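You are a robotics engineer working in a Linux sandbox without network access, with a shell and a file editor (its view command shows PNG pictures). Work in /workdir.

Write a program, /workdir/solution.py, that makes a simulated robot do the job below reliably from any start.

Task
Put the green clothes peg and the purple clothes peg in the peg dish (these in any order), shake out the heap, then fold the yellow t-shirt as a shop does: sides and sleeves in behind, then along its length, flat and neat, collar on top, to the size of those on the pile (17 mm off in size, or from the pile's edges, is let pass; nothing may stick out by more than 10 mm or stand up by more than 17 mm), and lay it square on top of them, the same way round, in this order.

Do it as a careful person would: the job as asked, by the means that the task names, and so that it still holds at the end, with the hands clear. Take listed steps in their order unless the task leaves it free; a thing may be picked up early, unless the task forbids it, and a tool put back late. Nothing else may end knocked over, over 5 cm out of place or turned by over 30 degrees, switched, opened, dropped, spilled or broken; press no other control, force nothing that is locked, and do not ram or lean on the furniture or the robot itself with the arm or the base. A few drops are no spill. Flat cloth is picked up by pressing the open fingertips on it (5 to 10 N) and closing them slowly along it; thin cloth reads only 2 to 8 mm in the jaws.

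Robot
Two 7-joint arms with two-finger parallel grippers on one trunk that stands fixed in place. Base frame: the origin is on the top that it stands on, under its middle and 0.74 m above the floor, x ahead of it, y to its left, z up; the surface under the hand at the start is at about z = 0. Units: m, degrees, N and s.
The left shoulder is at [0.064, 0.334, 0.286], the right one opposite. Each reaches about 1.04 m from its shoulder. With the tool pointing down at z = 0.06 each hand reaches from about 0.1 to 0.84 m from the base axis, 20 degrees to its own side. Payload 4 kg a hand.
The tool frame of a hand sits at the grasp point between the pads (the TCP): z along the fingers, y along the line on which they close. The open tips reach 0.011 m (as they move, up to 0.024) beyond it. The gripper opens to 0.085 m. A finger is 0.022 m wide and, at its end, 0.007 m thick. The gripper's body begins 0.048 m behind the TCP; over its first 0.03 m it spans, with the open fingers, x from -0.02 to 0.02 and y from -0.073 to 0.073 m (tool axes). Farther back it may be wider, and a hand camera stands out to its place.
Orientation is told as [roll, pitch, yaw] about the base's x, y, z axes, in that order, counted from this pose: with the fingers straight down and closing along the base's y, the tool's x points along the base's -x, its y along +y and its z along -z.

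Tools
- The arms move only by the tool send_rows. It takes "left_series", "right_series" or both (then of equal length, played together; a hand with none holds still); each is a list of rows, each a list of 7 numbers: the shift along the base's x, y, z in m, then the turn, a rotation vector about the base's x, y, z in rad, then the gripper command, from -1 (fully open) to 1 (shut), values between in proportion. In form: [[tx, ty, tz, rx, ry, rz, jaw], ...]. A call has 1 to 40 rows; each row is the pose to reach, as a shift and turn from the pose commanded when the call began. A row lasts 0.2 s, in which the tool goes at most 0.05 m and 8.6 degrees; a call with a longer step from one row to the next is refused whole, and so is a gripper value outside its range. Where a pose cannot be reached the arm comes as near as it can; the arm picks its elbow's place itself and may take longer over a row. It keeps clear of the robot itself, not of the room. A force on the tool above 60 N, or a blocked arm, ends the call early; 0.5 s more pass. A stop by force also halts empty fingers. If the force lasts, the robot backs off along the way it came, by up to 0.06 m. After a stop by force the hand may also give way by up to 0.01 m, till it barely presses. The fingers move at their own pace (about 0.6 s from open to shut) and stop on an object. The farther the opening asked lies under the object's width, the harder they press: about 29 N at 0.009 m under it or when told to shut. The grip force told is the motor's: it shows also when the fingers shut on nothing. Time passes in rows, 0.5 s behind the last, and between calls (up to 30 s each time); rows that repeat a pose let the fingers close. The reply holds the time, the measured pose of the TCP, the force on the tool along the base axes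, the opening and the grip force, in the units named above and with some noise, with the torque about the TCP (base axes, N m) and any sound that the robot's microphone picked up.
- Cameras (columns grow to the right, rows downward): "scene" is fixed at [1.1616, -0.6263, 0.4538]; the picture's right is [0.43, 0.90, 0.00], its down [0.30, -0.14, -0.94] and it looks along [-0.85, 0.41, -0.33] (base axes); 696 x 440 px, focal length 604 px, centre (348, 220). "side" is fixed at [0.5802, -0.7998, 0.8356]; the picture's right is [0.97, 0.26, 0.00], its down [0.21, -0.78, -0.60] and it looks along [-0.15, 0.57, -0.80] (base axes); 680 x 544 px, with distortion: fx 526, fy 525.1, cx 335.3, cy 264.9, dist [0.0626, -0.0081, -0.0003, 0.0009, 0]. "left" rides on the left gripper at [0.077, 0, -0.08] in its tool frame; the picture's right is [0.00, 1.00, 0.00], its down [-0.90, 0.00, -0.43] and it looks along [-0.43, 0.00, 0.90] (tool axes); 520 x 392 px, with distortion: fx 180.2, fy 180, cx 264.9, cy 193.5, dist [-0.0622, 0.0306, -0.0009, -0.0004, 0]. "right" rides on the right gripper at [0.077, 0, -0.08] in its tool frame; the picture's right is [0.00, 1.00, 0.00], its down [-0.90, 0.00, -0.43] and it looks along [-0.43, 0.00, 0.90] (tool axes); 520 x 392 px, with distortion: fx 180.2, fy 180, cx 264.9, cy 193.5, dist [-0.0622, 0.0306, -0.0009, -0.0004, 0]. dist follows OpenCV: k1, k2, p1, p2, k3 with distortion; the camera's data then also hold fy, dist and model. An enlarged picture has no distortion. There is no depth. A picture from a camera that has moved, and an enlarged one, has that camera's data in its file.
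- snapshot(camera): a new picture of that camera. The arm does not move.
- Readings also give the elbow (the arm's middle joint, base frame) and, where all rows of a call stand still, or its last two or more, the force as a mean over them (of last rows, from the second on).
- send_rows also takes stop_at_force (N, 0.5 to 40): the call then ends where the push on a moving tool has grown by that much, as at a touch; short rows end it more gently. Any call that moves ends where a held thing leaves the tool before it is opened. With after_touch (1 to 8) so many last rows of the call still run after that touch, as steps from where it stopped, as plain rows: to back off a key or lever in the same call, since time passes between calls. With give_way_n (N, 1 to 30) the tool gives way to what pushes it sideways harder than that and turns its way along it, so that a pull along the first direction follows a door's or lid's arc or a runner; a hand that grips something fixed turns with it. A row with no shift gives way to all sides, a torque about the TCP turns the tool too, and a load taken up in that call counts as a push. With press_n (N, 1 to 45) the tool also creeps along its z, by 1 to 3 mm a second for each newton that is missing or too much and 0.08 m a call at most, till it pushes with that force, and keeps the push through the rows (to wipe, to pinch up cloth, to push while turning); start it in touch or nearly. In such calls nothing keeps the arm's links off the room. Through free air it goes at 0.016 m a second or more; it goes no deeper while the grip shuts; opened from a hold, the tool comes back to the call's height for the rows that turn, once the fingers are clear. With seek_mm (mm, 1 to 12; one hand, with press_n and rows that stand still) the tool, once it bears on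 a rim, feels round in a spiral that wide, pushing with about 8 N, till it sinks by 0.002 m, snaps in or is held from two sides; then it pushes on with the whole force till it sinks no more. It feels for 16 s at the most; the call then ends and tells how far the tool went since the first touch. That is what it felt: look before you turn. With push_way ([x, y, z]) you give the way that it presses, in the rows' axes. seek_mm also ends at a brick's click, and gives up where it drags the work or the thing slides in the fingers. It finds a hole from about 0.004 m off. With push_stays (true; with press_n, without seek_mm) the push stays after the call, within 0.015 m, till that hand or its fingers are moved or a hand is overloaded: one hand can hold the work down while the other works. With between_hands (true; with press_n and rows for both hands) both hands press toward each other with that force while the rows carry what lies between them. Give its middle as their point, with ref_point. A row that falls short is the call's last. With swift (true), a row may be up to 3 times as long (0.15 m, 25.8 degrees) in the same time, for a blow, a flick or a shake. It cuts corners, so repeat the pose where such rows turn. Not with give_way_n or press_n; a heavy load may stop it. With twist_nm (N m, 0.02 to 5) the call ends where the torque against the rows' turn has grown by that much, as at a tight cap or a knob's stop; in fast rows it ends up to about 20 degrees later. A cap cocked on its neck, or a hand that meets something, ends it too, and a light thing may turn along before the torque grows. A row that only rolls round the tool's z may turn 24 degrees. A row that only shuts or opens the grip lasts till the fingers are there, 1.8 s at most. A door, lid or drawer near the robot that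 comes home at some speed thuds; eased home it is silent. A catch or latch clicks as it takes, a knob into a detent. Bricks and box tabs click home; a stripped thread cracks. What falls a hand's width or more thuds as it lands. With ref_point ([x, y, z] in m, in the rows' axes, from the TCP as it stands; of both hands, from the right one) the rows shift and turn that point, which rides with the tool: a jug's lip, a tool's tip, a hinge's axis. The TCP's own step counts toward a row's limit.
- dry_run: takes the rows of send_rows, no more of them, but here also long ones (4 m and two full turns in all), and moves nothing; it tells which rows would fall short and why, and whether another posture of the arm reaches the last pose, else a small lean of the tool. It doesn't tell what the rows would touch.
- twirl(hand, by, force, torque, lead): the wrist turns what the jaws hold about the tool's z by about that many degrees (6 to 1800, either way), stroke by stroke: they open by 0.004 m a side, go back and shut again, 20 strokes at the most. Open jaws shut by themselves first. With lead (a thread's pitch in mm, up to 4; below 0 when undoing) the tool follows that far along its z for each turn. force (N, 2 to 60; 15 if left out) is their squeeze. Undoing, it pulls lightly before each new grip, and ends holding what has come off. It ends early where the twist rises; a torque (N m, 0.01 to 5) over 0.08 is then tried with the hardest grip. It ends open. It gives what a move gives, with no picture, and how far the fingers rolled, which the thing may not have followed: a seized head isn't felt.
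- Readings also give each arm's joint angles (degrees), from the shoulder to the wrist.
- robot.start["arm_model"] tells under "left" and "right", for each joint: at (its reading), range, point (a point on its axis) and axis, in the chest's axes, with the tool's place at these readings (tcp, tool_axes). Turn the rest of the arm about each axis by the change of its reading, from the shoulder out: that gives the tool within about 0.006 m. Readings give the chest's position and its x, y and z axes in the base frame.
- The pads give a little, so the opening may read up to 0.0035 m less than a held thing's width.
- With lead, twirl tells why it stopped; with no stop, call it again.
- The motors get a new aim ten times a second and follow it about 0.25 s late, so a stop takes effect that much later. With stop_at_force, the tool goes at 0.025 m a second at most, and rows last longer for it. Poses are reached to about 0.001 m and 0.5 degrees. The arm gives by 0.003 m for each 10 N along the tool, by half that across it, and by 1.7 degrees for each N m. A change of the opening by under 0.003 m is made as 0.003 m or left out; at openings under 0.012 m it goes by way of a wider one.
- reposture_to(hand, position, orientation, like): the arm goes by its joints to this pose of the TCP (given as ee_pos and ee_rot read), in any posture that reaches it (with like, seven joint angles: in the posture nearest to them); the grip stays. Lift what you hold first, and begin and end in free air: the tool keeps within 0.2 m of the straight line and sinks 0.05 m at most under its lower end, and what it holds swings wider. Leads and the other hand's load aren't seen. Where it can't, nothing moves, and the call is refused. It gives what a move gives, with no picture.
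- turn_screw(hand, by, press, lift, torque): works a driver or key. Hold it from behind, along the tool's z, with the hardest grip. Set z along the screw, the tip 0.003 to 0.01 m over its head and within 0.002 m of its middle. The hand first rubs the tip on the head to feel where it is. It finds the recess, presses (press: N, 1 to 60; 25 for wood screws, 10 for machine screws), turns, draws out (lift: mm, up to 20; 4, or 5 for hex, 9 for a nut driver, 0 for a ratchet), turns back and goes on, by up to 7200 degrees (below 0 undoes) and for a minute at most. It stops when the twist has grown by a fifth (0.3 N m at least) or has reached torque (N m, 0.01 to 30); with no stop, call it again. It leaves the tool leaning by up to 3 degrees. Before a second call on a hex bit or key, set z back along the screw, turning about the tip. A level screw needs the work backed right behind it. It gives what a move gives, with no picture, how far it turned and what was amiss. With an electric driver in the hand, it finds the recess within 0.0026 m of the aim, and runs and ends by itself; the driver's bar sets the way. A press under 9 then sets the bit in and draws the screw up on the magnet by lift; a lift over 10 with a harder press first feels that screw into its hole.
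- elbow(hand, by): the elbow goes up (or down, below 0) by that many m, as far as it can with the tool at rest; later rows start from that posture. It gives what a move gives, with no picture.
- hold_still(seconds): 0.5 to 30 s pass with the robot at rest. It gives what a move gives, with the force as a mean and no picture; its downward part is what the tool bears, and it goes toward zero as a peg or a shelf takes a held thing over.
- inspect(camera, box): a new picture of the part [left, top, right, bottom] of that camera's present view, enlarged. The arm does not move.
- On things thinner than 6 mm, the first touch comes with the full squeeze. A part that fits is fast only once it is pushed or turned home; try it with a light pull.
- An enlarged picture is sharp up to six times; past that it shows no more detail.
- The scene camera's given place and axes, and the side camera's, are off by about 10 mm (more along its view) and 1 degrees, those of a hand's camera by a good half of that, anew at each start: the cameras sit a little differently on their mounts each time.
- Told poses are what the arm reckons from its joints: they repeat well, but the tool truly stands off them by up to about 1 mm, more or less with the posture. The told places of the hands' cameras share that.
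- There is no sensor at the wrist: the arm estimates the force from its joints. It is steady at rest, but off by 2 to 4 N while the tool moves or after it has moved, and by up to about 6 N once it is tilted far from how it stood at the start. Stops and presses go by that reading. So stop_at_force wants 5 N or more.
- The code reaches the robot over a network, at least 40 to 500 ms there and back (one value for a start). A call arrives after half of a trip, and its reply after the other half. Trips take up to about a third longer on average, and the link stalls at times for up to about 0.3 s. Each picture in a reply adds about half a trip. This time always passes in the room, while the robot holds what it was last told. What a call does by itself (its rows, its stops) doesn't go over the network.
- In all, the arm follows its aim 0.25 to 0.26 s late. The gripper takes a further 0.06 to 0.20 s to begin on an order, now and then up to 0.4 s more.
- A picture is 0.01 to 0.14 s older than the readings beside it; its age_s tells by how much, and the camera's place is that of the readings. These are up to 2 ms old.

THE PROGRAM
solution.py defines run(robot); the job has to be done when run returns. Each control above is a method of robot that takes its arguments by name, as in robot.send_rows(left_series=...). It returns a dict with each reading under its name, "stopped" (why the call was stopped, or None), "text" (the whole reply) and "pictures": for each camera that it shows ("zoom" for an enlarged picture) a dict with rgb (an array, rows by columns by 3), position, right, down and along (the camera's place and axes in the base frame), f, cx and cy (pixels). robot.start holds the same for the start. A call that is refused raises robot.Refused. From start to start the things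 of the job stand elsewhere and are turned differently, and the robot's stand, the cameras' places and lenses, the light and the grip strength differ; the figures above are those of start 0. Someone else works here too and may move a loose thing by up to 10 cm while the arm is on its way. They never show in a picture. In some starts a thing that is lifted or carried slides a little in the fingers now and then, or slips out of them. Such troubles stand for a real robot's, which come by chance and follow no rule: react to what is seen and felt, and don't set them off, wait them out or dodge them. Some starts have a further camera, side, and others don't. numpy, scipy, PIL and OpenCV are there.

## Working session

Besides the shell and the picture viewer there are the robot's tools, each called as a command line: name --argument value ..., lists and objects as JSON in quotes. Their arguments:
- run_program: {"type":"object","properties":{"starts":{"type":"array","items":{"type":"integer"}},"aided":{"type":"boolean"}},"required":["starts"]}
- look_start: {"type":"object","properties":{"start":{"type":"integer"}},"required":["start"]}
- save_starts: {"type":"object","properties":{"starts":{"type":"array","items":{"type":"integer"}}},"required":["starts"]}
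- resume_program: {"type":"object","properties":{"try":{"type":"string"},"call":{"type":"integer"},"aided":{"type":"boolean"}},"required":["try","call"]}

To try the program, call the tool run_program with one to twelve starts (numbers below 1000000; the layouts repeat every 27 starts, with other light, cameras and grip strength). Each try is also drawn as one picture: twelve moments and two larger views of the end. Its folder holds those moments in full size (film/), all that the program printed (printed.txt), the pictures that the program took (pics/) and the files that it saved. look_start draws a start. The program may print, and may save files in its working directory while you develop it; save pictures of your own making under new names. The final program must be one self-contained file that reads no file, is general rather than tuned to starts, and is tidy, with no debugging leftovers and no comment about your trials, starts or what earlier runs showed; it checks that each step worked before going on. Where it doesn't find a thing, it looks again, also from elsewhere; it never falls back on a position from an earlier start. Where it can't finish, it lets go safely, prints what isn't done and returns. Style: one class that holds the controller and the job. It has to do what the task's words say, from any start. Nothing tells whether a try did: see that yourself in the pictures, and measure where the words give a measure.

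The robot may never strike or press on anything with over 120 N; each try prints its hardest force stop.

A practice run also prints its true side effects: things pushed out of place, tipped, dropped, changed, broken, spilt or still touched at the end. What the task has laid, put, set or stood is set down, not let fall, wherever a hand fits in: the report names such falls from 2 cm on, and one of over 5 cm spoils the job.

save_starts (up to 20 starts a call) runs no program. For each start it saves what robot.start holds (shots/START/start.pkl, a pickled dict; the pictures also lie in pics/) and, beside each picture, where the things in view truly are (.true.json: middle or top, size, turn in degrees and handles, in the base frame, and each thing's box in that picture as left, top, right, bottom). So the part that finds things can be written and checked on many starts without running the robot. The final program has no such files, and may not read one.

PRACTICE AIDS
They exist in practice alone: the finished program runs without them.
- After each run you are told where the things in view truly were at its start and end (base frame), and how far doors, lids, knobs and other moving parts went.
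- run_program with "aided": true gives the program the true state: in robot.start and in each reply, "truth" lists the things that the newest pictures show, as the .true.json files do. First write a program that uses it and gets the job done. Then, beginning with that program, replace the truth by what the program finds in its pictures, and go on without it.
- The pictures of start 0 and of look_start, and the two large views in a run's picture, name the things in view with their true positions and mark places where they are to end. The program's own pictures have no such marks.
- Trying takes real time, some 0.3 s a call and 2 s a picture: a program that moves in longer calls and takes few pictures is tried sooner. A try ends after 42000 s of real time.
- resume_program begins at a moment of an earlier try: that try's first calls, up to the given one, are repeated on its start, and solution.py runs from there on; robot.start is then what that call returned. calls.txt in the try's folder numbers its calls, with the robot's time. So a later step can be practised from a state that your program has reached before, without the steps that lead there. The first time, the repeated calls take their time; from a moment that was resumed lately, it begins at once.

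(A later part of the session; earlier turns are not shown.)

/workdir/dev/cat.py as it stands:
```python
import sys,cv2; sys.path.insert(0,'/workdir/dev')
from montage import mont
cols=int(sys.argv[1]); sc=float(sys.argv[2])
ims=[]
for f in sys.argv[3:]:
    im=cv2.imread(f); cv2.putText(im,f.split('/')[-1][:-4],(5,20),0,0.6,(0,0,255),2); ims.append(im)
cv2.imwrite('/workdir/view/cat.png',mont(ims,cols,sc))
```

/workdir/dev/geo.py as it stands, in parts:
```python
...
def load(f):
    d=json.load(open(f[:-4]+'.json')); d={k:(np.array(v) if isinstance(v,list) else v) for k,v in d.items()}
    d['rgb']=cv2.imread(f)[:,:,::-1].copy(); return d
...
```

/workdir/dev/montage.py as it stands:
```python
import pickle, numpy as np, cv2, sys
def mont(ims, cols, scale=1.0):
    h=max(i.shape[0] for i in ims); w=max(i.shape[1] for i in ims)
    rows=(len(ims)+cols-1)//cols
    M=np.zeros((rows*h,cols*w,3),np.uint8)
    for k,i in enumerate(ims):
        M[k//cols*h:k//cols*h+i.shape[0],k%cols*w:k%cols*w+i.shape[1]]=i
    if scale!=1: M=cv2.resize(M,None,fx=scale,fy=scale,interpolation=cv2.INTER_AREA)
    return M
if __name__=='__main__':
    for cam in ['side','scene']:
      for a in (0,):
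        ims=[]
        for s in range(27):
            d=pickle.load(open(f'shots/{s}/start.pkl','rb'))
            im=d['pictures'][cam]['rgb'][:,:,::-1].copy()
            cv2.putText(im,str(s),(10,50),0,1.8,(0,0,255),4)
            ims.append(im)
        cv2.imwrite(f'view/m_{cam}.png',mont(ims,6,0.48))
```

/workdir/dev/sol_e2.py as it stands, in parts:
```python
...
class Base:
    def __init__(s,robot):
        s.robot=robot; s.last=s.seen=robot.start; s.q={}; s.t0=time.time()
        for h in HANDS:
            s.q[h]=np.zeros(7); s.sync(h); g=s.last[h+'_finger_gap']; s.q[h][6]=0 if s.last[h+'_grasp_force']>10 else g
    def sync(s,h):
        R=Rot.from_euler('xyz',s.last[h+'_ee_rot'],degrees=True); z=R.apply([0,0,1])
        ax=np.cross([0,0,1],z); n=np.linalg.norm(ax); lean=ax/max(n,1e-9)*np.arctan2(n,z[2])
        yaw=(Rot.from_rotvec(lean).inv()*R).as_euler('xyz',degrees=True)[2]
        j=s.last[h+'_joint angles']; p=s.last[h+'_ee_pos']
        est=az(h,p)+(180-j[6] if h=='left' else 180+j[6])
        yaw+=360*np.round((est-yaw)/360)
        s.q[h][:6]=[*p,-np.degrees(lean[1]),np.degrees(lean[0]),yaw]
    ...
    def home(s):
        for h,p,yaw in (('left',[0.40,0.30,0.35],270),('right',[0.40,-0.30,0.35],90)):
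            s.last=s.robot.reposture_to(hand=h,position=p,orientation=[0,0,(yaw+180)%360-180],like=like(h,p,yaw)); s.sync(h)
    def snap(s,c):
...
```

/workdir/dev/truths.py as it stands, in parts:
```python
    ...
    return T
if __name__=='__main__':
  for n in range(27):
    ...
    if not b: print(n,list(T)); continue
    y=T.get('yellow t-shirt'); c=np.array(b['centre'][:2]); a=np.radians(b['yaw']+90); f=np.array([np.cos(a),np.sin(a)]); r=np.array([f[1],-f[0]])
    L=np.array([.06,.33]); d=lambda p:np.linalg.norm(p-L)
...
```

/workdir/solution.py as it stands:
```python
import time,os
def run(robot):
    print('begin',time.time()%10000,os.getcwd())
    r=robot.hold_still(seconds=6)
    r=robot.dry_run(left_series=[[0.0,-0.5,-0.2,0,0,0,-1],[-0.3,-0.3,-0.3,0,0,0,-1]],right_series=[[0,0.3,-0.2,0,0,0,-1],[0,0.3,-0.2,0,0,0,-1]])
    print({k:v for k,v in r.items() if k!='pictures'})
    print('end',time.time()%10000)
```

```bash
cd /workdir; cat > dev/core.py <<'E'
import itertools, time, os
import numpy as np, cv2
from scipy.spatial.transform import Rotation
HANDS = ('left', 'right')
SHOULDER = {'left': np.array([0.06, 0.33, 0.286]), 'right': np.array([0.06, -0.33, 0.286])}
UPPER_ARM, FOREARM, HAND = 0.421, 0.314, 0.333
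OPEN = 0.085
# balls (x, y, z, radius) round a hand, in its tool axes from the fingertips
HAND_BALLS = np.array([[0, 0, -0.035, 0.022], [0, 0.032, -0.08, 0.026], [0, -0.032, -0.08, 0.026],
                       [0, 0, -0.125, 0.042], [0, 0, -0.18, 0.045], [0, 0, -0.25, 0.047], [0, 0, -0.325, 0.058],
                       [0.08, 0, -0.108, 0.028], [-0.055, 0.025, -0.175, 0.024], [-0.055, -0.025, -0.175, 0.024]])
TRUNK_BALLS = np.array([[-0.1 * z, 0, z, 0.045 if z < 0.1 else 0.03] for z in np.arange(0.03, 0.9, 0.06)]
                       + [[0.06, y, z, 0.05 if z < 0.2 else 0.062] for y in (-0.33, 0.33) for z in (0.04, 0.12, 0.2, 0.286)])
def unit(v): return np.asarray(v, float) / max(np.linalg.norm(v), 1e-9)
def heading(v): return np.degrees(np.arctan2(v[1], v[0]))
def toward(a): return np.array([np.cos(np.radians(a)), np.sin(np.radians(a))])
def wrap(a): return (a + 180) % 360 - 180
def pose(xy, z, closing, gap=0.0, lean=(0, 0)): return np.array([xy[0], xy[1], z, lean[0], lean[1], closing - 90, gap], float)
def turn_of(p):
    p = np.asarray(p); zero = np.zeros(p.shape[:-1])
    return Rotation.from_rotvec(np.stack([p[..., 4], -p[..., 3], zero], -1), degrees=True) * Rotation.from_rotvec(np.stack([zero, zero, p[..., 5]], -1), degrees=True)
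def tool_axes(p): return turn_of(p).as_matrix() * [-1, 1, -1]
def tip_reach(gap): return np.interp(gap, [0, 0.02, 0.04, 0.06, 0.085], [0.0243, 0.0236, 0.0215, 0.0179, 0.011])
def tcp_of(p): return p[:3] - tool_axes(p)[:, 2] * tip_reach(p[6])
def overlap(a, b):
    d = np.linalg.norm(a[..., :, None, :3] - b[..., None, :, :3], axis=-1) - a[..., :, None, 3] - b[..., None, :, 3]
    return np.maximum(0.022 - d.min((-1, -2)), 0)
def arm_model(hand, poses):
    """how far each pose is from what the arm can do (m), and the balls round the arm"""
    axes, shoulder = tool_axes(poses), SHOULDER[hand]
    wrist = poses[:, :3] - HAND * axes[:, :, 2]
    v = wrist - shoulder
    d, r = np.linalg.norm(v, axis=1), np.hypot(v[:, 0], v[:, 1]) + 1e-9
    pitch = np.arctan2(v[:, 2], r) + np.arccos(np.clip((d * d + UPPER_ARM ** 2 - FOREARM ** 2) / (2 * d * UPPER_ARM), -1, 1))
    elbow = shoulder + UPPER_ARM * np.c_[v[:, :2] * (np.cos(pitch) / r)[:, None], np.sin(pitch)]
    fore = (wrist - elbow) / np.linalg.norm(wrist - elbow, axis=1)[:, None]
    bend = np.degrees(np.arccos(np.clip((fore * axes[:, :, 2]).sum(1), -1, 1)))
    hinge = np.cross(fore, axes[:, :, 2])
    hinge *= (np.sign(hinge[:, 1] * v[:, 0] - hinge[:, 0] * v[:, 1]) / (np.linalg.norm(hinge, axis=1) + 1e-9))[:, None]
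    roll = np.degrees(np.arccos(np.clip(-(hinge * axes[:, :, 1]).sum(1), -1, 1)))
    centres = np.concatenate([poses[:, None, :3] + HAND_BALLS[:, :3] @ axes.transpose(0, 2, 1),
                              np.stack([wrist + (elbow - wrist) * k for k in (0.25, 0.5, 0.75, 1)] + [elbow + (shoulder - elbow) * k for k in (0.2, 0.4, 0.6)], 1)], 1)
    radii = np.r_[HAND_BALLS[:, 3], 0.045, 0.045, 0.048, 0.06, 0.048, 0.048, 0.048]
    balls = np.concatenate([centres, np.broadcast_to(radii[:, None], centres.shape[:2] + (1,))], 2)
    lack = np.maximum([d - 0.712, 0.262 - d, 0.14 - r, 0.002 * (bend - 108), 0.002 * (12 - bend), 0.002 * (roll - 160),
                       0.012 - (balls[:, 1:, 2] - radii[1:]).min(1)], 0).sum(0)
    return lack + overlap(balls, TRUNK_BALLS), balls
LEANS = np.array([(x, y) for x in range(-48, 49, 6) for y in range(-48, 49, 6) if np.hypot(x, y) < 50], float)
def ease(poses, firm):
    """the least leans that let the hands take these poses together; firm: keep both fingertips level"""
    best = {}
    for hand, p in poses.items():
        tries = np.tile(p, (len(LEANS), 1)); tries[:, 3:5] += LEANS
        lack, balls = arm_model(hand, tries)
        cost = 40 * lack + np.hypot(*LEANS.T) / 300 + (np.abs(LEANS @ toward(p[5] + 90)) / 60 + np.hypot(*LEANS.T) / 300 if firm else 0)
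        keep = np.argsort(cost)[:40 if len(poses) > 1 else 1]
        best[hand] = tries[keep], cost[keep], balls[keep]
    if len(best) == 1: return best[hand][1][0], {hand: best[hand][0][0]}
    (pl, cl, bl), (pr, cr, br) = best['left'], best['right']
    if overlap(bl[0], br[0]) == 0: return cl[0] + cr[0], {'left': pl[0], 'right': pr[0]}
    cost = cl[:, None] + cr[None] + 40 * overlap(bl[:, None], br[None])
    i, j = np.unravel_index(cost.argmin(), cost.shape)
    return cost[i, j], {'left': pl[i], 'right': pr[j]}
def between(path, step=0.04, turn=10):
    out = [path[0]]
    for a, b in zip(path, path[1:]):
        n = int(max(max(np.linalg.norm(b[h][:3] - a[h][:3]) / step, np.linalg.norm(b[h][3:6] - a[h][3:6]) / turn) for h in a) + 1)
        out += [{h: a[h] + (b[h] - a[h]) * k / n for h in a} for k in range(1, n + 1)]
    return out
def strain(path):
    dense = between(path)
    arms = [arm_model(h, np.array([p[h] for p in dense])) for h in dense[0]]
    return (sum(a[0] for a in arms) + (overlap(arms[0][1], arms[1][1]) if len(arms) > 1 else 0)).max()
def options(tracks, hands=HANDS):
    """every way of sharing the tracks among the hands, the easiest first: (cost, path)"""
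    found = []
    for names in itertools.permutations(hands, len(tracks)):
        for flips in itertools.product((0, 180), repeat=len(tracks)):
            turned = {}
            for hand, track, flip in zip(names, tracks, flips):
                t = np.array(track, float)
                out = np.array([heading(p[:2] - SHOULDER[hand][:2]) for p in t])
                t[:, 5] += (t[0, 5] + flip - out[0]) % 360 + out[0] - t[0, 5]
                turned[hand] = t if np.abs(t[:, 5] - out - 180).max() < 175 else None
            if any(t is None for t in turned.values()): continue
            eased = [ease({h: t[k] for h, t in turned.items()}, k == 0) for k in range(len(tracks[0]))]
            path = [e[1] for e in eased]
            rolled = sum(np.abs(t[:, 5] - [heading(p[:2] - SHOULDER[h][:2]) for p in t] - 180).max() for h, t in turned.items())
            found.append((sum(e[0] for e in eased) + 40 * strain(path) + rolled / 5000, path))
    return sorted(found, key=lambda f: f[0])
def changed(p, d=(0, 0, 0), **new):
    p = p.copy(); p[:3] += d
    for k, v in new.items(): p[dict(xy=slice(0, 2), z=2, lean=slice(3, 5), yaw=5, gap=6)[k]] = v
    return p
REST = {'left': pose((0.40, 0.30), 0.34, 270, OPEN), 'right': pose((0.40, -0.30), 0.34, 270, OPEN)}
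class Core:
    def __init__(s, robot):
        s.robot = robot; s.last = s.seen = robot.start; s.at = {}; s.t0 = time.time(); s.file = open('log.txt', 'w')
        for h in HANDS: s.sync(h, 0 if s.last[h + '_grasp_force'] > 3 and s.last[h + '_finger_gap'] < 0.03 else s.last[h + '_finger_gap'])
    def say(s, *a): print(f"[{time.time() - s.t0:.0f}s t={s.last['time']}]", *a, file=s.file, flush=True)
    def sync(s, h, gap):
        turn = Rotation.from_euler('xyz', s.last[h + '_ee_rot'], degrees=True); z = turn.apply([0, 0, -1])
        lean = unit(z[:2]) * np.degrees(np.arccos(min(-z[2], 1)))
        p = np.array([*(s.last[h + '_ee_pos'] + z * tip_reach(gap)), *lean, 0, gap])
        p[5] = (turn_of(p).inv() * turn).as_rotvec(degrees=True)[2]
        near = s.at[h][5] if h in s.at else heading(p[:2] - SHOULDER[h][:2]) + 180
        p[5] = near + wrap(p[5] - near); s.at[h] = p
    def rows(s, poses):
        return {h + '_series': [[*map(float, tcp_of(p[h]) - tcp_of(s.at[h])), *map(float, (turn_of(p[h]) * turn_of(s.at[h]).inv()).as_rotvec()), float(np.clip(1 - 2 * p[h][6] / OPEN, -1, 1))] for p in poses] for h in poses[0]}
    def move(s, path, tag='', step=0.046, chunk=16, **how):
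        hands = [h for h in HANDS if any(h in p for p in path)]; full = [{h: s.at[h] for h in hands}]
        for p in path: full.append({**full[-1], **p})
        k = 3 if how.get('swift') else 1
        poses = between(full, step * k, 8.0 * k)[1:]
        for part in np.array_split(np.arange(len(poses)), -(-len(poses) // chunk)):
            s.last = r = s.robot.send_rows(**s.rows([poses[i] for i in part]), **how); short = False
            for h in hands:
                s.at[h] = poses[part[-1]][h].copy(); off = np.linalg.norm(tcp_of(s.at[h]) - r[h + '_ee_pos']) > 0.015 or 'out of reach' in r['text']
                if off or r['stopped']: s.sync(h, s.at[h][6]); short = True
            s.say(tag, *[f"{h[0]} {r[h + '_ee_pos']} F{r[h + '_wrist_force']} g{r[h + '_finger_gap']}/{r[h + '_grasp_force']}" for h in hands], (r['stopped'] or '')[:90], [l[:200] for l in r['text'].split('\n') if 'reach' in l or 'angles' in l] if short else '')
            if short: return False
        return True
    def reachable(s, path):
        dense = between([{h: s.at[h] for h in path[0]}] + path, 0.15, 40)[1:]
        text = s.robot.dry_run(**s.rows(dense[:40]))['text']; s.say('dry', text[:300])
        return 'short' not in text
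    def truth(s, name='yellow t-shirt'):
        for x in s.seen.get('truth') or []:
            if x['name'] == name and 'centre' in x: return x
    def snap(s, c):
        s.seen = s.robot.snapshot(camera=c); return s.seen['pictures'][c]
    def zoom(s, c, box):
        s.seen = s.robot.inspect(camera=c, box=[int(b) for b in box]); return s.seen['pictures']['zoom']
    def zoom_on(s, c, point, size):
        pic = s.robot.start['pictures'].get(c) or s.fixed.get(c) or s.fixed.setdefault(c, s.snap(c))
        d = np.array(point) - pic['position']; z = d @ pic['along']; u, v = pic['cx'] + pic['f'] * (d @ pic['right']) / z, pic['cy'] + pic['f'] * (d @ pic['down']) / z
        w = pic['f'] * size / z / 2; H, W = pic['rgb'].shape[:2]
        box = [max(u - w, 0), max(v - w * 0.75, 0), min(u + w, W), min(v + w * 0.75, H)]
        if box[2] - box[0] > 10 and box[3] - box[1] > 10: return s.zoom(c, box)
    fixed = {}
    def tell(s): s.say('T', {k: v for k, v in (s.truth() or {}).items() if k not in ('name', 'box')})
E
cat > dev/e3.py <<'E'
class Exp(Core):
    def go(s, goal):
        now = dict(s.at); end = {**now, **goal}
        ways = [[end]] + [[{**now, h: end[h]}, end] for h in HANDS] + [[{**now, h: REST[h]}, {**end, h: REST[h]}, end] for h in HANDS]
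        way = min(ways, key=lambda w: strain([now] + w) + 0.001 * len(w)); s.say('go', len(way), strain([now] + way))
        assert s.move(way, 'go', chunk=40)
    def take(s, tracks, gap, inward, hands=HANDS, low=0.001, probe=False):
        for cost, path in options(tracks, hands)[:1]:
            s.say('plan', round(cost, 2), [{h: p.round(3).tolist() for h, p in w.items()} for w in path])
        grip = path[0]; inward = np.array([*inward, 0])
        def at(g, up):
            out = {}
            for h, p in grip.items():
                a = tool_axes(p); out[h] = changed(p, -inward * (g / 2 + 0.001) + [0, 0, up + abs(a[2, 0]) * 0.011 + abs(a[2, 1]) * (g / 2 + 0.004)], gap=g)
            return out
        s.go(at(gap, 0.10))
        if probe:
            for z in (0.014, 0.010, 0.007, 0.004, 0.002):
                s.move([at(gap, z + 0.01), at(gap, z)] if z > 0.012 else [at(gap, z)], f'down {z}'); low = z
                if max(s.last[h + '_wrist_force'][2] for h in grip) > 12: break
        else: s.move([at(gap, 0.02), at(gap, low), at(gap, low)], 'down')
        s.move([at(gap * k, low) for k in (0.7, 0.4, 0.15, 0, 0)], 'pinch')
        return path
    def leave(s, hands, gap=0.022, away=(0, 0)):
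        s.move([{h: changed(s.at[h], gap=gap) for h in hands}], 'open')
        s.move([{h: changed(s.at[h], [*away, 0.02]) for h in hands}, {h: changed(s.at[h], [*away, 0.10]) for h in hands}], 'up')
    def look(s, c, size):
        s.go({'left': pose(c + [-0.03, 0.10], 0.37, 340, OPEN), 'right': REST['right']})
        s.zoom('left', [130, 20, 400, 235]); s.zoom_on('side', [*c, 0], size); s.zoom_on('scene', [*c, 0], size); s.tell()
def run(robot):
    s = Exp(robot); A = 39.8; f = toward(A); r = toward(A - 90); o = np.array([0.27, -0.003])
    P = lambda x, y: o + r * x + f * y
    def side_fold(points, line, sg):
        tracks = []
        for x, y in points:
            R = abs(x - line); t = [pose(P(x, y), 0, A - 90)]
            for a, up, reach in ((50, 0.7, 1.0), (95, 0.85, 1), (140, 0.55, 1.0), (180, 0, 1)):
                t.append(pose(P(line + sg * (R * np.cos(np.radians(a)) + 0.006 * a / 180), y), 0.010 * a / 180 + R * up * 0.9, A - 90, 0, r * sg * 30 * max(a - 90, 0) / 90))
            tracks.append(t)
        path = s.take(tracks, 0.032, -r * sg)
        s.move(path[1:], 'fold', step=0.035); s.zoom_on('side', [*P(0, 0.2), 0], 0.6)
        s.leave(HANDS, away=-r * sg * 0.008); s.look(P(0, 0.21), 0.6)
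    side_fold([(-0.138, 0.004), (-0.220, 0.312)], -0.100, -1)
    side_fold([(0.127, 0.004), (0.185, 0.280)], 0.086, 1)
    tracks = []
    for x in (-0.075, 0.061):
        y0, y1 = 0.385, 0.013; R = (y0 - y1) / 2; t = [pose(P(x, y0), 0, A)]
        for a, up in ((35, 0.45), (70, 0.72), (110, 0.68), (150, 0.3), (180, 0)):
            t.append(pose(P(x, y1 + R + R * np.cos(np.radians(a))), 0.016 * a / 180 + R * up, A, 0, f * 20 * max(a - 90, 0) / 90))
        tracks.append(t)
    path = s.take(tracks, 0.032, -f, low=0.002)
    s.move(path[1:3], 'fold', step=0.04); s.zoom_on('side', [*P(0, 0.2), 0.08], 0.6)
    s.move(path[3:], 'fold', step=0.035); s.zoom_on('side', [*P(0, 0.1), 0], 0.4)
    s.leave(HANDS, away=-f * 0.008); s.look(P(0, 0.11), 0.4)
    t = s.truth(); c = np.array(t['corners'])[:, :2]; fold = np.sort((c - o) @ f)[2:].mean(); mid = ((c - o) @ r).mean(); s.say('fold', fold, mid)
    pile = np.array([0.583, -0.127]); B = -88; d = toward(B); end = pile + d * (0.112 - 0.025)
    track = [pose(P(mid, fold - 0.025), 0, A), pose(P(mid, fold - 0.08), 0.13, A), pose(P(mid, fold - 0.15), 0.26, A), pose(end - d * 0.26, 0.27, B), pose(end - d * 0.2, 0.25, B), pose(end - d * 0.05, 0.13, B, 0, -d * 15), pose(end, 0.068, B, 0, -d * 25)]
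    path = s.take([track], 0.05, -f, hands=['right'], probe=True); s.zoom_on('side', [*P(0, 0.15), 0], 0.35)
    s.go({'left': REST['left']})
    s.move(path[1:2], 'lift', step=0.035); s.zoom_on('side', [*P(0, 0.15), 0.06], 0.45); s.zoom_on('scene', [*P(0, 0.15), 0.06], 0.45)
    s.move(path[2:4], 'lift', step=0.035); s.zoom_on('side', [*path[3]['right'][:2], 0.15], 0.45); s.zoom_on('scene', [*path[3]['right'][:2], 0.15], 0.45); s.tell()
    s.move(path[4:6], 'lay', step=0.03); s.zoom_on('side', [*pile, 0.08], 0.45); s.zoom_on('scene', [*pile, 0.08], 0.45)
    s.move(path[6:], 'lay', step=0.025); s.zoom_on('scene', [*pile, 0.06], 0.4)
    s.leave(['right'], 0.035, d * 0.01); s.look(pile, 0.4)
E
cat > dev/fake.py <<'E'
"""kinematic stand-in for the robot: checks that a script runs and that its rows are legal"""
import pickle,json,sys,os,runpy,numpy as np
from scipy.spatial.transform import Rotation as Rot
class Fake:
    class Refused(Exception): pass
    def __init__(s,n,**over):
        s.start=pickle.load(open(f'/workdir/shots/{n}/start.pkl','rb')); s.start['truth']=json.load(open(f'/workdir/shots/{n}/pics/000_side.true.json'))['things']; s.start.update(over)
        s.st=dict(s.start); s.t=0
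    def out(s): r=dict(s.st); r['time']=round(s.t,1); return r
    def send_rows(s,**k):
        for h in('left','right'):
            rows=k.get(h+'_series')
            if rows is None: continue
            assert 1<=len(rows)<=40
            R=np.array([[0]*7]+rows,float); m=3 if k.get('swift') else 1
            assert np.linalg.norm(np.diff(R[:,:3],axis=0),axis=1).max()<=0.05*m
            Q=Rot.from_rotvec(R[:,3:6]); assert np.degrees((Q[1:]*Q[:-1].inv()).magnitude()).max()<=8.6*m
            s.st[h+'_ee_pos']=np.round(s.st[h+'_ee_pos']+R[-1,:3],4).tolist()
            s.st[h+'_ee_rot']=(Q[-1]*Rot.from_euler('xyz',s.st[h+'_ee_rot'],degrees=True)).as_euler('xyz',degrees=True).tolist(); n=len(rows)
        s.t+=n*0.2+0.6; return s.out()
    def dry_run(s,**k): return dict(text='fine')
    def reposture_to(s,hand,position,orientation,like=None):
        s.st[hand+'_ee_pos']=position; s.st[hand+'_ee_rot']=orientation; s.st[hand+'_joint angles']=like; return s.out()
    def snapshot(s,camera): return s.out()
    def inspect(s,camera,box): r=s.out(); r['pictures']={'zoom':r['pictures'][camera]}; return r
    def hold_still(s,seconds): return s.out()
if __name__=='__main__':
    for a in sys.argv[2:]:
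        d=f'/tmp/x_start{a}'; os.makedirs(d,exist_ok=True); os.chdir(d)
        runpy.run_path('/workdir/solution.py')['run'](Fake(int(sys.argv[1])))
E
cat dev/core.py dev/e3.py > solution.py; mkdir -p /tmp/x; cd /tmp/x; time python3 - <<'E'
import sys,runpy,numpy as np; sys.path.insert(0,'/workdir/dev')
from fake import Fake
F=Fake(10,left_ee_pos=[0.4197,0.1996,0.3799],left_ee_rot=[0,0,-110],right_ee_pos=[0.33,-0.33,0.25],right_ee_rot=[0,0,130])
o=np.array([.27,-.003]); f=np.array([.768,.64]); r=np.array([.64,-.768])
for t in F.st['truth']:
    if t['name']=='yellow t-shirt': t['corners']=[[*(o+r*x+f*y),0] for x in(-.1,.086) for y in (-.02,.2)]
runpy.run_path('/workdir/solution.py')['run'](F)
E
grep -E "plan|go [0-9]" log.txt | cut -c1-900; tail -1 log.txt | cut -c1-30; cat /workdir/runs/006_start91/pics/039_zoom.json
```

```text
[0s t=0.0] plan 0.02 [{'left': [0.369, 0.366, 0.0, 0.0, 0.0, 219.8, 0.0], 'right': [0.185, 0.106, 0.0, 0.0, 0.0, 219.8, 0.0]}, {'left': [0.395, 0.334, 0.078, 0.0, 0.0, 219.8, 0.0], 'right': [0.192, 0.096, 0.027, 0.0, 0.0, 219.8, 0.0]}, {'left': [0.45, 0.268, 0.097, -1.067, 1.28, 219.8, 0.0], 'right': [0.209, 0.076, 0.034, -1.067, 1.28, 219.8, 0.0]}, {'left': [0.502, 0.207, 0.067, -10.668, 12.805, 219.8, 0.0], 'right': [0.225, 0.058, 0.027, -10.668, 12.805, 219.8, 0.0]}, {'left': [0.519, 0.186, 0.01, -19.203, 23.049, 219.8, 0.0], 'right': [0.23, 0.052, 0.01, -19.203, 23.049, 219.8, 0.0]}]
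[0s t=0.0] go 1 0.0
[0s t=10.8] go 1 0.0
[1s t=13.4] plan 0.02 [{'left': [0.604, 0.034, 0.0, 0.0, 0.0, 219.8, 0.0], 'right': [0.354, -0.098, 0.0, 0.0, 0.0, 219.8, 0.0]}, {'left': [0.582, 0.06, 0.065, 0.0, 0.0, 219.8, 0.0], 'right': [0.346, -0.088, 0.029, 0.0, 0.0, 219.8, 0.0]}, {'left': [0.537, 0.114, 0.081, 1.067, -1.28, 219.8, 0.0], 'right': [0.328, -0.066, 0.037, 1.067, -1.28, 219.8, 0.0]}, {'left': [0.495, 0.165, 0.057, 10.668, -12.805, 219.8, 0.0], 'right': [0.311, -0.046, 0.028, 10.668, -12.805, 219.8, 0.0]}, {'left': [0.481, 0.182, 0.01, 19.203, -23.049, 219.8, 0.0], 'right': [0.306, -0.04, 0.01, 19.203, -23.049, 219.8, 0.0]}]
[1s t=13.4] go 1 0.0
[1s t=23.6] go 1 0.0
[1s t=25.8] plan 0.63 [{'left': [0.518, 0.301, 0.0, 6.0, -6.0, 129.8, 0.0], 'right': [0.605, 0.197, 0.0, 0.0, 12.0, 129.8, 0.0]}, {'left': [0.492, 0.28, 0.087, 0.0, 0.0, 129.8, 0.0], 'right': [0.579, 0.175, 0.087, -6.0, 18.0, 129.8, 0.0]}, {'left': [0.424, 0.223, 0.14, 0.0, 0.0, 129.8, 0.0], 'right': [0.511, 0.118, 0.14, -12.0, 12.0, 129.8, 0.0]}, {'left': [0.326, 0.141, 0.136, 3.415, 2.845, 129.8, 0.0], 'right': [0.413, 0.037, 0.136, -8.585, 14.845, 129.8, 0.0]}, {'left': [0.251, 0.079, 0.069, 10.244, 8.535, 129.8, 0.0], 'right': [0.338, -0.026, 0.069, -1.756, 20.535, 129.8, 0.0]}, {'left': [0.232, 0.063, 0.016, 15.366, 12.802, 129.8, 0.0], 'right': [0.319, -0.042, 0.016, 3.366, 24.802, 129.8, 0.0]}]
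[1s t=25.8] go 1 0.030468524495013694
[1s t=39.0] go 1 0.0
[1s t=42.8] plan 0.04 [{'right': [0.4, 0.114, 0.0, 0.0, 0.0, 309.8, 0.0]}, {'right': [0.358, 0.079, 0.13, 0.0, 0.0, 309.8, 0.0]}, {'right': [0.304, 0.034, 0.26, 0.0, 0.0, 309.8, 0.0]}, {'right': [0.577, 0.046, 0.27, 0.0, 6.0, 182.0, 0.0]}, {'right': [0.579, -0.014, 0.25, 0.0, 0.0, 182.0, 0.0]}, {'right': [0.584, -0.164, 0.13, -0.523, 14.991, 182.0, 0.0]}, {'right': [0.586, -0.214, 0.068, -0.872, 24.985, 182.0, 0.0]}]
[1s t=42.8] go 1 0.03157502467199831
[1s t=52.8] go 1 0.0
[1s t=68.0] go 1 0.058654611687152705
[1s t=70.4] T {'centre': [0.54
{"position": [0.4467, 0.2732, 0.4592], "right": [0.9415, -0.3373, -0.0006], "down": [-0.3032, -0.8473, 0.436], "along": [-0.1475, -0.4102, -0.8999], "f": 292.8, "cx": 259.4, "cy": 310.1, "age_s": 0.04}
real	0m1.884s
user	0m1.742s
sys	0m0.254s
```

```bash
cd /workdir; python3 - <<'E'
s=open('dev/e3.py').read()
s=s.replace("s.go({'left': pose(c + [-0.03, 0.10], 0.37, 340, OPEN), 'right': REST['right']})","s.go(ease({'left': pose(c + [-0.03, 0.10], 0.37, 340, OPEN), 'right': REST['right']}, False)[1])")
s=s.replace("s.go(at(gap, 0.10))","s.go(ease(at(gap, 0.08), False)[1])")
s=s.replace("assert s.move(way, 'go', chunk=40)","s.move(way, 'go', chunk=40) or s.move([end], 'go again', chunk=40)")
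open('dev/e3.py','w').write(s)
E
cat dev/core.py dev/e3.py > solution.py; cd /tmp/x; cat > /tmp/x/t.py <<'E'
import sys,runpy,numpy as np; sys.path.insert(0,'/workdir/dev')
from fake import Fake
F=Fake(10,left_ee_pos=[0.4197,0.1996,0.3799],left_ee_rot=[0,0,-110],right_ee_pos=[0.33,-0.33,0.25],right_ee_rot=[0,0,130])
o=np.array([.27,-.003]); f=np.array([.768,.64]); r=np.array([.64,-.768])
for t in F.st['truth']:
    if t['name']=='yellow t-shirt': t['corners']=[[*(o+r*x+f*y),0] for x in(-.1,.086) for y in (-.02,.2)]
runpy.run_path('/workdir/solution.py')['run'](F)
E
python3 t.py; grep -E "go [0-9]" log.txt | cut -c1-100
```

```text
[0s t=0.0] go 1 0.0
[1s t=10.8] go 1 0.0
[1s t=13.4] go 1 0.0
[1s t=23.8] go 1 0.0
[1s t=26.0] go 1 0.0
[1s t=39.2] go 1 0.0
[1s t=43.0] go 1 0.022698877843250753
[1s t=53.0] go 1 0.0
[1s t=68.2] go 1 0.0
```

resume_program --try "006_start91" --call 32 --aided true

```text
start 91: the program ran to its end; ended at 163 s after 65 calls; force stops 1, the hardest at 60 N; side effects: none; picture: runs/009_start91/film.png
truly, at the start (base frame, m): green clothes peg middle [0.476, -0.322, 0.018], turned 125.0 degrees; peg dish top [0.642, -0.307, 0.016], turned -179.0 degrees; purple clothes peg middle [0.54, -0.31, 0.021], turned 1.0 degrees; yellow t-shirt middle [0.54, 0.216, 0.032], its own corners (two of the hem, then the upper outer ends) [[0.563, 0.139, 0.001], [0.539, 0.208, 0.001], [0.625, 0.286, 0.001], [0.478, 0.144, 0.001]], the middle of its top edge [0.544, 0.303, 0.005], 21% lying open; folded blue t-shirt middle [0.583, -0.127, 0.043], turned 2.0 degrees; folded red t-shirt middle [0.58, -0.118, 0.022], turned 1.0 degrees; peg dish middle [0.642, -0.307, 0.027], turned 1.0 degrees; laundry board middle [0.582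, -0.179, 0.006], turned 1.0 degrees
truly, at the end (base frame, m): green clothes peg middle [0.473, -0.304, 0.018], turned 127.0 degrees; peg dish top [0.638, -0.282, 0.016], turned -176.0 degrees; purple clothes peg middle [0.536, -0.289, 0.021], turned 5.0 degrees; yellow t-shirt middle [0.344, 0.086, 0.013], its own corners (two of the hem, then the upper outer ends) [[0.298, -0.047, 0.012], [0.218, 0.015, 0.018], [0.331, 0.093, 0.008], [0.502, 0.146, 0.001]], the middle of its top edge [0.268, 0.098, 0.024], 39% lying open; folded blue t-shirt middle [0.569, -0.105, 0.043], turned 5.0 degrees; folded red t-shirt middle [0.563, -0.096, 0.022], turned 4.0 degrees; laundry board middle [0.571, -0.156, 0.006], turned 5.0 degrees; peg dish middle [0.638, -0.282, 0.027], turned 4.0 degrees
```

```bash
cd /workdir; d=$(ls -d runs/009*); grep -v plan $d/log.txt | cut -c1-330; ls $d/pics | grep png | tr '\n' ' '
```

```text
[1s t=74.7] go 1 0.0
[11s t=78.4] go l [0.358, 0.3788, 0.1018] F[0.4, -1.6, -0.1] g0.0324/0.0 r [0.1729, 0.1193, 0.1018] F[1.0, -1.0, -0.2] g0.0329/0.1  
[29s t=79.8] down l [0.3584, 0.3782, 0.0262] F[0.3, -1.9, 7.2] g0.0329/1.0 r [0.1735, 0.1192, 0.0253] F[0.8, 1.2, 5.8] g0.0329/0.6  
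[73s t=81.5] pinch l [0.3682, 0.3667, 0.0273] F[-0.4, -1.0, 6.8] g0.0023/34.6 r [0.1835, 0.1068, 0.0264] F[-0.4, 2.5, 4.6] g0.0021/34.7  
[135s t=84.3] fold l [0.5272, 0.176, 0.0313] F[0.3, -0.6, 1.5] g0.0023/34.7 r [0.2371, 0.0423, 0.0317] F[0.9, 1.5, 1.5] g0.0021/34.5  
[169s t=85.9] open l [0.5265, 0.1761, 0.0314] F[0.9, 1.0, 3.1] g0.0223/0.0 r [0.2368, 0.0427, 0.031] F[1.4, -0.7, 3.8] g0.0221/0.1  
[194s t=87.9] up l [0.5321, 0.1701, 0.1299] F[2.1, 1.0, 1.2] g0.0223/0.1 r [0.2419, 0.0362, 0.1307] F[1.5, 1.2, -0.1] g0.0221/0.2  
[194s t=87.9] go 1 0.0
[205s t=91.4] go l [0.4019, 0.2303, 0.3816] F[-0.4, -2.1, 0.0] g0.0851/0.0 r [0.4004, -0.2997, 0.3508] F[0.9, 0.2, 0.8] g0.0849/0.1  
[211s t=91.4] T {'centre': [0.448, 0.123, 0.006], 'corners': [[0.362, -0.119, 0.015], [0.633, 0.035, 0.013], [0.531, 0.322, 0.013], [0.195, 0.078, 0.008]], 'top_z': 0.039, 'own_corners': [[0.362, -0.119, 0.015], [0.231, 0.041, 0.017], [0.52, 0.19, 0.01], [0.606, 0.031, 0.001]], 'lies_open': 0.74, 'neck': [0.592, 0.266, 0.003]}
[211s t=91.4] go 1 0.0
[224s t=96.1] go l [0.615, 0.0206, 0.1028] F[-0.3, -1.4, 0.7] g0.0315/0.1 r [0.3654, -0.111, 0.1029] F[0.6, -0.4, 1.1] g0.0324/0.2  
[244s t=97.5] down l [0.6179, 0.0162, 0.0336] F[-0.1, -4.5, 12.8] g0.0331/3.2 r [0.365, -0.1111, 0.0251] F[0.4, 0.3, 7.7] g0.0324/0.1  
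[294s t=99.2] pinch l [0.6093, 0.0278, 0.0358] F[3.7, -7.7, 13.5] g0.0/28.4 r [0.3554, -0.0993, 0.0261] F[1.9, -0.5, 4.6] g0.0023/34.8  
[377s t=102.7] fold l [0.4735, 0.1902, 0.0315] F[2.8, -2.3, -2.2] g0.0/28.0 r [0.2976, -0.0303, 0.0317] F[1.5, 0.6, 1.3] g0.0023/35.8  
[411s t=104.1] open l [0.4745, 0.1898, 0.0313] F[4.3, -5.1, 2.1] g0.0221/0.0 r [0.298, -0.0305, 0.0313] F[1.2, -0.3, 4.6] g0.0221/0.1  
[438s t=105.5] up l [0.4685, 0.1962, 0.1309] F[0.8, -3.6, -2.3] g0.0221/0.0 r [0.2929, -0.0249, 0.131] F[-0.1, 0.4, 0.9] g0.0223/0.1  
[438s t=105.5] go 1 0.0
[446s t=108.1] go l [0.4017, 0.2303, 0.3815] F[0.9, -3.2, 1.9] g0.0851/0.0 r [0.3999, -0.3005, 0.3513] F[0.6, 1.9, 0.5] g0.0851/0.0  
[450s t=108.1] T {'centre': [0.443, 0.128, 0.007], 'corners': [[0.328, -0.081, 0.009], [0.619, 0.035, 0.014], [0.529, 0.325, 0.013], [0.195, 0.076, 0.007]], 'top_z': 0.039, 'own_corners': [[0.299, -0.035, 0.014], [0.232, 0.039, 0.018], [0.515, 0.194, 0.01], [0.594, 0.033, 0.001]], 'lies_open': 0.67, 'neck': [0.589, 0.266, 0.003]
[451s t=108.1] go 1 0.0
[464s t=113.2] go l [0.5288, 0.3135, 0.1036] F[-0.4, -1.9, -0.3] g0.032/0.1 r [0.616, 0.2007, 0.1056] F[-0.9, 0.1, 1.9] g0.0315/0.0  
[489s t=115.0] down l [0.5293, 0.3138, 0.0268] F[0.3, -1.9, 1.9] g0.0324/0.2 r [0.6175, 0.203, 0.0287] F[0.6, 1.8, 2.5] g0.0315/0.1  
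[541s t=116.6] pinch l [0.5169, 0.3033, 0.0286] F[1.4, -2.2, 0.7] g0.0037/5.2 r [0.6056, 0.1917, 0.0279] F[1.2, 1.3, 1.6] g0.0/26.1  
[611s t=119.2] fold l [0.4246, 0.2217, 0.1646] F[0.5, -1.1, -0.5] g0.0032/3.5 r [0.5157, 0.114, 0.1624] F[0.6, 0.5, 0.6] g0.0/25.7  
[698s t=122.9] fold l [0.2266, 0.0569, 0.0396] F[1.3, -2.4, 0.2] g0.0039/4.8 r [0.3169, -0.0513, 0.0371] F[1.0, 1.0, 1.2] g0.0/26.5  
[753s t=125.1] open l [0.2267, 0.0569, 0.0386] F[0.1, -1.2, -0.9] g0.0216/0.0 r [0.3172, -0.0511, 0.0373] F[2.0, 0.8, 1.0] g0.0221/0.0  
[778s t=126.4] up l [0.2204, 0.0519, 0.1385] F[1.1, -1.9, -0.7] g0.0221/0.0 r [0.3112, -0.0574, 0.1373] F[0.2, 0.7, 1.3] g0.0221/0.1  
[778s t=126.4] go 1 0.0
[800s t=130.2] go l [0.3253, 0.1663, 0.3816] F[-0.4, -2.6, 0.0] g0.0851/0.1 r [0.3995, -0.3006, 0.3512] F[0.8, 2.5, -0.2] g0.0849/0.0  
[805s t=130.2] T {'centre': [0.344, 0.086, 0.013], 'corners': [[0.334, -0.09, 0.008], [0.52, 0.11, 0.002], [0.309, 0.201, 0.018], [0.175, 0.045, 0.005]], 'top_z': 0.041, 'own_corners': [[0.298, -0.047, 0.012], [0.218, 0.015, 0.018], [0.331, 0.093, 0.008], [0.502, 0.146, 0.001]], 'lies_open': 0.39, 'neck': [0.268, 0.098, 0.024]}
[805s t=130.2] fold 0.21247435652762958 -0.01210862927297026
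[805s t=130.2] go 1 0.020295488085823377
[816s t=135.7] go l [0.3253, 0.1666, 0.3814] F[-0.3, -2.4, -1.0] g0.0851/0.0 r [0.4222, 0.0906, 0.1288] F[1.2, -0.5, 0.6] g0.052/0.0  ['left_joint angles: [-77.6, -24.5, -74.1, 91.7, -23.4, 94.9, -67.0]', 'right_joint angles: [17.8, 65.4, -76.6, 76.6, 62.8, 83.6, 24.6]', 'right hand out of reach, approached as far as the arm can
[818s t=136.5] go again l [0.3254, 0.1667, 0.3813] F[-1.3, -1.7, 0.0] g0.0851/0.0 r [0.4224, 0.0905, 0.129] F[1.2, -0.6, 0.6] g0.052/0.0  ['left_joint angles: [-78.1, -24.4, -74.3, 91.6, -23.6, 95.1, -67.2]', 'right_joint angles: [17.7, 65.3, -76.6, 76.6, 62.8, 83.5, 24.6]', 'right hand out of reach, approached as far as the arm
[820s t=137.4] down 0.014 r [0.4232, 0.0913, 0.128] F[0.5, 0.0, 0.8] g0.052/0.0  ['left_joint angles: [-78.1, -24.4, -74.3, 91.6, -23.6, 95.1, -67.2]', 'right_joint angles: [17.8, 65.5, -76.5, 76.4, 62.9, 83.5, 24.7]', 'right hand out of reach, approached as far as the arm can: row 1 (row 1: the arm would meet the other arm; sho
[823s t=138.2] down 0.01 r [0.4232, 0.0912, 0.128] F[0.4, 0.0, 0.9] g0.052/0.1  ['left_joint angles: [-78.1, -24.4, -74.3, 91.6, -23.6, 95.1, -67.2]', 'right_joint angles: [17.8, 65.5, -76.5, 76.4, 62.9, 83.5, 24.7]', 'right hand out of reach, approached as far as the arm can: row 1 (row 1: the arm would meet the other arm; shor
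[826s t=139.0] down 0.007 r [0.4222, 0.092, 0.1271] F[0.3, 0.6, 1.5] g0.052/0.1  ['left_joint angles: [-78.1, -24.4, -74.3, 91.6, -23.6, 95.1, -67.2]', 'right_joint angles: [17.9, 65.6, -76.5, 76.5, 63.0, 83.4, 25.1]', 'right hand out of reach, approached as far as the arm can: row 1 (row 1: the arm would meet the other arm; sho
[829s t=139.8] down 0.004 r [0.4223, 0.0919, 0.1272] F[0.3, 0.6, 1.5] g0.052/0.1  ['left_joint angles: [-78.1, -24.4, -74.3, 91.6, -23.6, 95.1, -67.2]', 'right_joint angles: [17.9, 65.6, -76.5, 76.5, 63.0, 83.4, 25.1]', 'right hand out of reach, approached as far as the arm can: row 1 (row 1: the arm would meet the other arm; sh
[832s t=140.7] down 0.002 r [0.4223, 0.0919, 0.1272] F[0.2, 0.6, 1.5] g0.052/0.1  ['left_joint angles: [-78.1, -24.4, -74.3, 91.6, -23.6, 95.1, -67.2]', 'right_joint angles: [17.9, 65.6, -76.5, 76.5, 63.0, 83.4, 25.1]', 'right hand out of reach, approached as far as the arm can: row 1 (row 1: the arm would meet the other arm; sh
[835s t=142.0] pinch r [0.4223, 0.0919, 0.1272] F[0.3, 0.6, 1.5] g0.0449/0.0  ['left_joint angles: [-78.1, -24.4, -74.3, 91.6, -23.6, 95.1, -67.2]', 'right_joint angles: [17.9, 65.6, -76.5, 76.5, 63.0, 83.4, 25.1]', 'right hand out of reach, approached as far as the arm can: row 1 (row 1: the arm would meet the other arm; short 
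[837s t=142.0] go 1 0.010196083720357269
[845s t=144.7] go l [0.3991, 0.3, 0.3505] F[-0.8, -1.2, -0.7] g0.0851/0.1 r [0.4223, 0.0919, 0.1273] F[0.4, 0.6, 1.5] g0.0/28.2  
[849s t=145.7] lift r [0.3649, 0.0909, 0.1542] F[2.1, 0.1, 0.6] g0.0/28.0  
[862s t=148.9] lift r [0.4111, 0.0453, 0.288] F[-0.6, 0.8, 0.1] g0.0/27.9  
[872s t=151.6] lift r [0.5771, 0.0442, 0.2933] F[1.1, 0.2, 1.5] g0.0/28.2  
[875s t=151.6] T {'centre': [0.344, 0.086, 0.013], 'corners': [[0.334, -0.09, 0.008], [0.52, 0.11, 0.002], [0.309, 0.201, 0.018], [0.175, 0.045, 0.005]], 'top_z': 0.041, 'own_corners': [[0.298, -0.047, 0.012], [0.218, 0.015, 0.018], [0.331, 0.093, 0.008], [0.502, 0.146, 0.001]], 'lies_open': 0.39, 'neck': [0.268, 0.098, 0.024]}
[886s t=154.7] lay r [0.5847, -0.17, 0.153] F[1.5, 1.3, 0.7] g0.0/27.6  
[893s t=156.6] lay r [0.5865, -0.2237, 0.0898] F[0.8, 0.9, 1.4] g0.0/28.4  
[898s t=158.1] open r [0.5863, -0.2227, 0.0874] F[1.8, -0.1, 2.0] g0.0347/0.1  
[901s t=159.5] up r [0.5867, -0.2325, 0.1883] F[0.1, -0.3, -0.2] g0.0347/0.1  
[901s t=159.5] go 1 0.0
[907s t=162.0] go l [0.5513, -0.0263, 0.3798] F[1.6, -1.6, 0.1] g0.0851/0.1 r [0.3997, -0.2997, 0.3504] F[1.9, 0.3, 0.3] g0.0851/0.0  
[911s t=162.0] T {'centre': [0.344, 0.086, 0.013], 'corners': [[0.334, -0.09, 0.008], [0.52, 0.11, 0.002], [0.309, 0.201, 0.018], [0.175, 0.045, 0.005]], 'top_z': 0.041, 'own_corners': [[0.298, -0.047, 0.012], [0.218, 0.015, 0.018], [0.331, 0.093, 0.008], [0.502, 0.146, 0.001]], 'lies_open': 0.39, 'neck': [0.268, 0.098, 0.024]}
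043_zoom.png 049_side.png 050_zoom.png 056_zoom.png 057_zoom.png 058_scene.png 059_zoom.png 066_zoom.png 071_zoom.png 072_zoom.png 073_zoom.png 079_zoom.png 082_zoom.png 087_zoom.png 088_zoom.png 089_zoom.png 099_zoom.png 103_zoom.png 104_zoom.png 107_zoom.png 108_zoom.png 111_zoom.png 112_zoom.png 114_zoom.png 118_zoom.png 119_zoom.png 120_zoom.png 
```

```bash
cd /workdir; p=runs/009_start91/pics; python3 dev/cat.py 4 0.95 $p/050_zoom.png $p/056_zoom.png $p/057_zoom.png $p/066_zoom.png $p/071_zoom.png $p/072_zoom.png $p/073_zoom.png $p/079_zoom.png $p/082_zoom.png $p/087_zoom.png $p/088_zoom.png $p/089_zoom.png; grep -o "right hand out of reach.*" runs/009_start91/log.txt | head -2
```

```text
right hand out of reach, approached as far as the arm can: row 16 (row 16: the arm would meet the other arm; short by 0.03 m and 8.0 degrees)']
right hand out of reach, approached as far as the arm can: row 1 (row 1: the arm would meet the other arm; short by 0.03 m and 8.0 degrees)']
```

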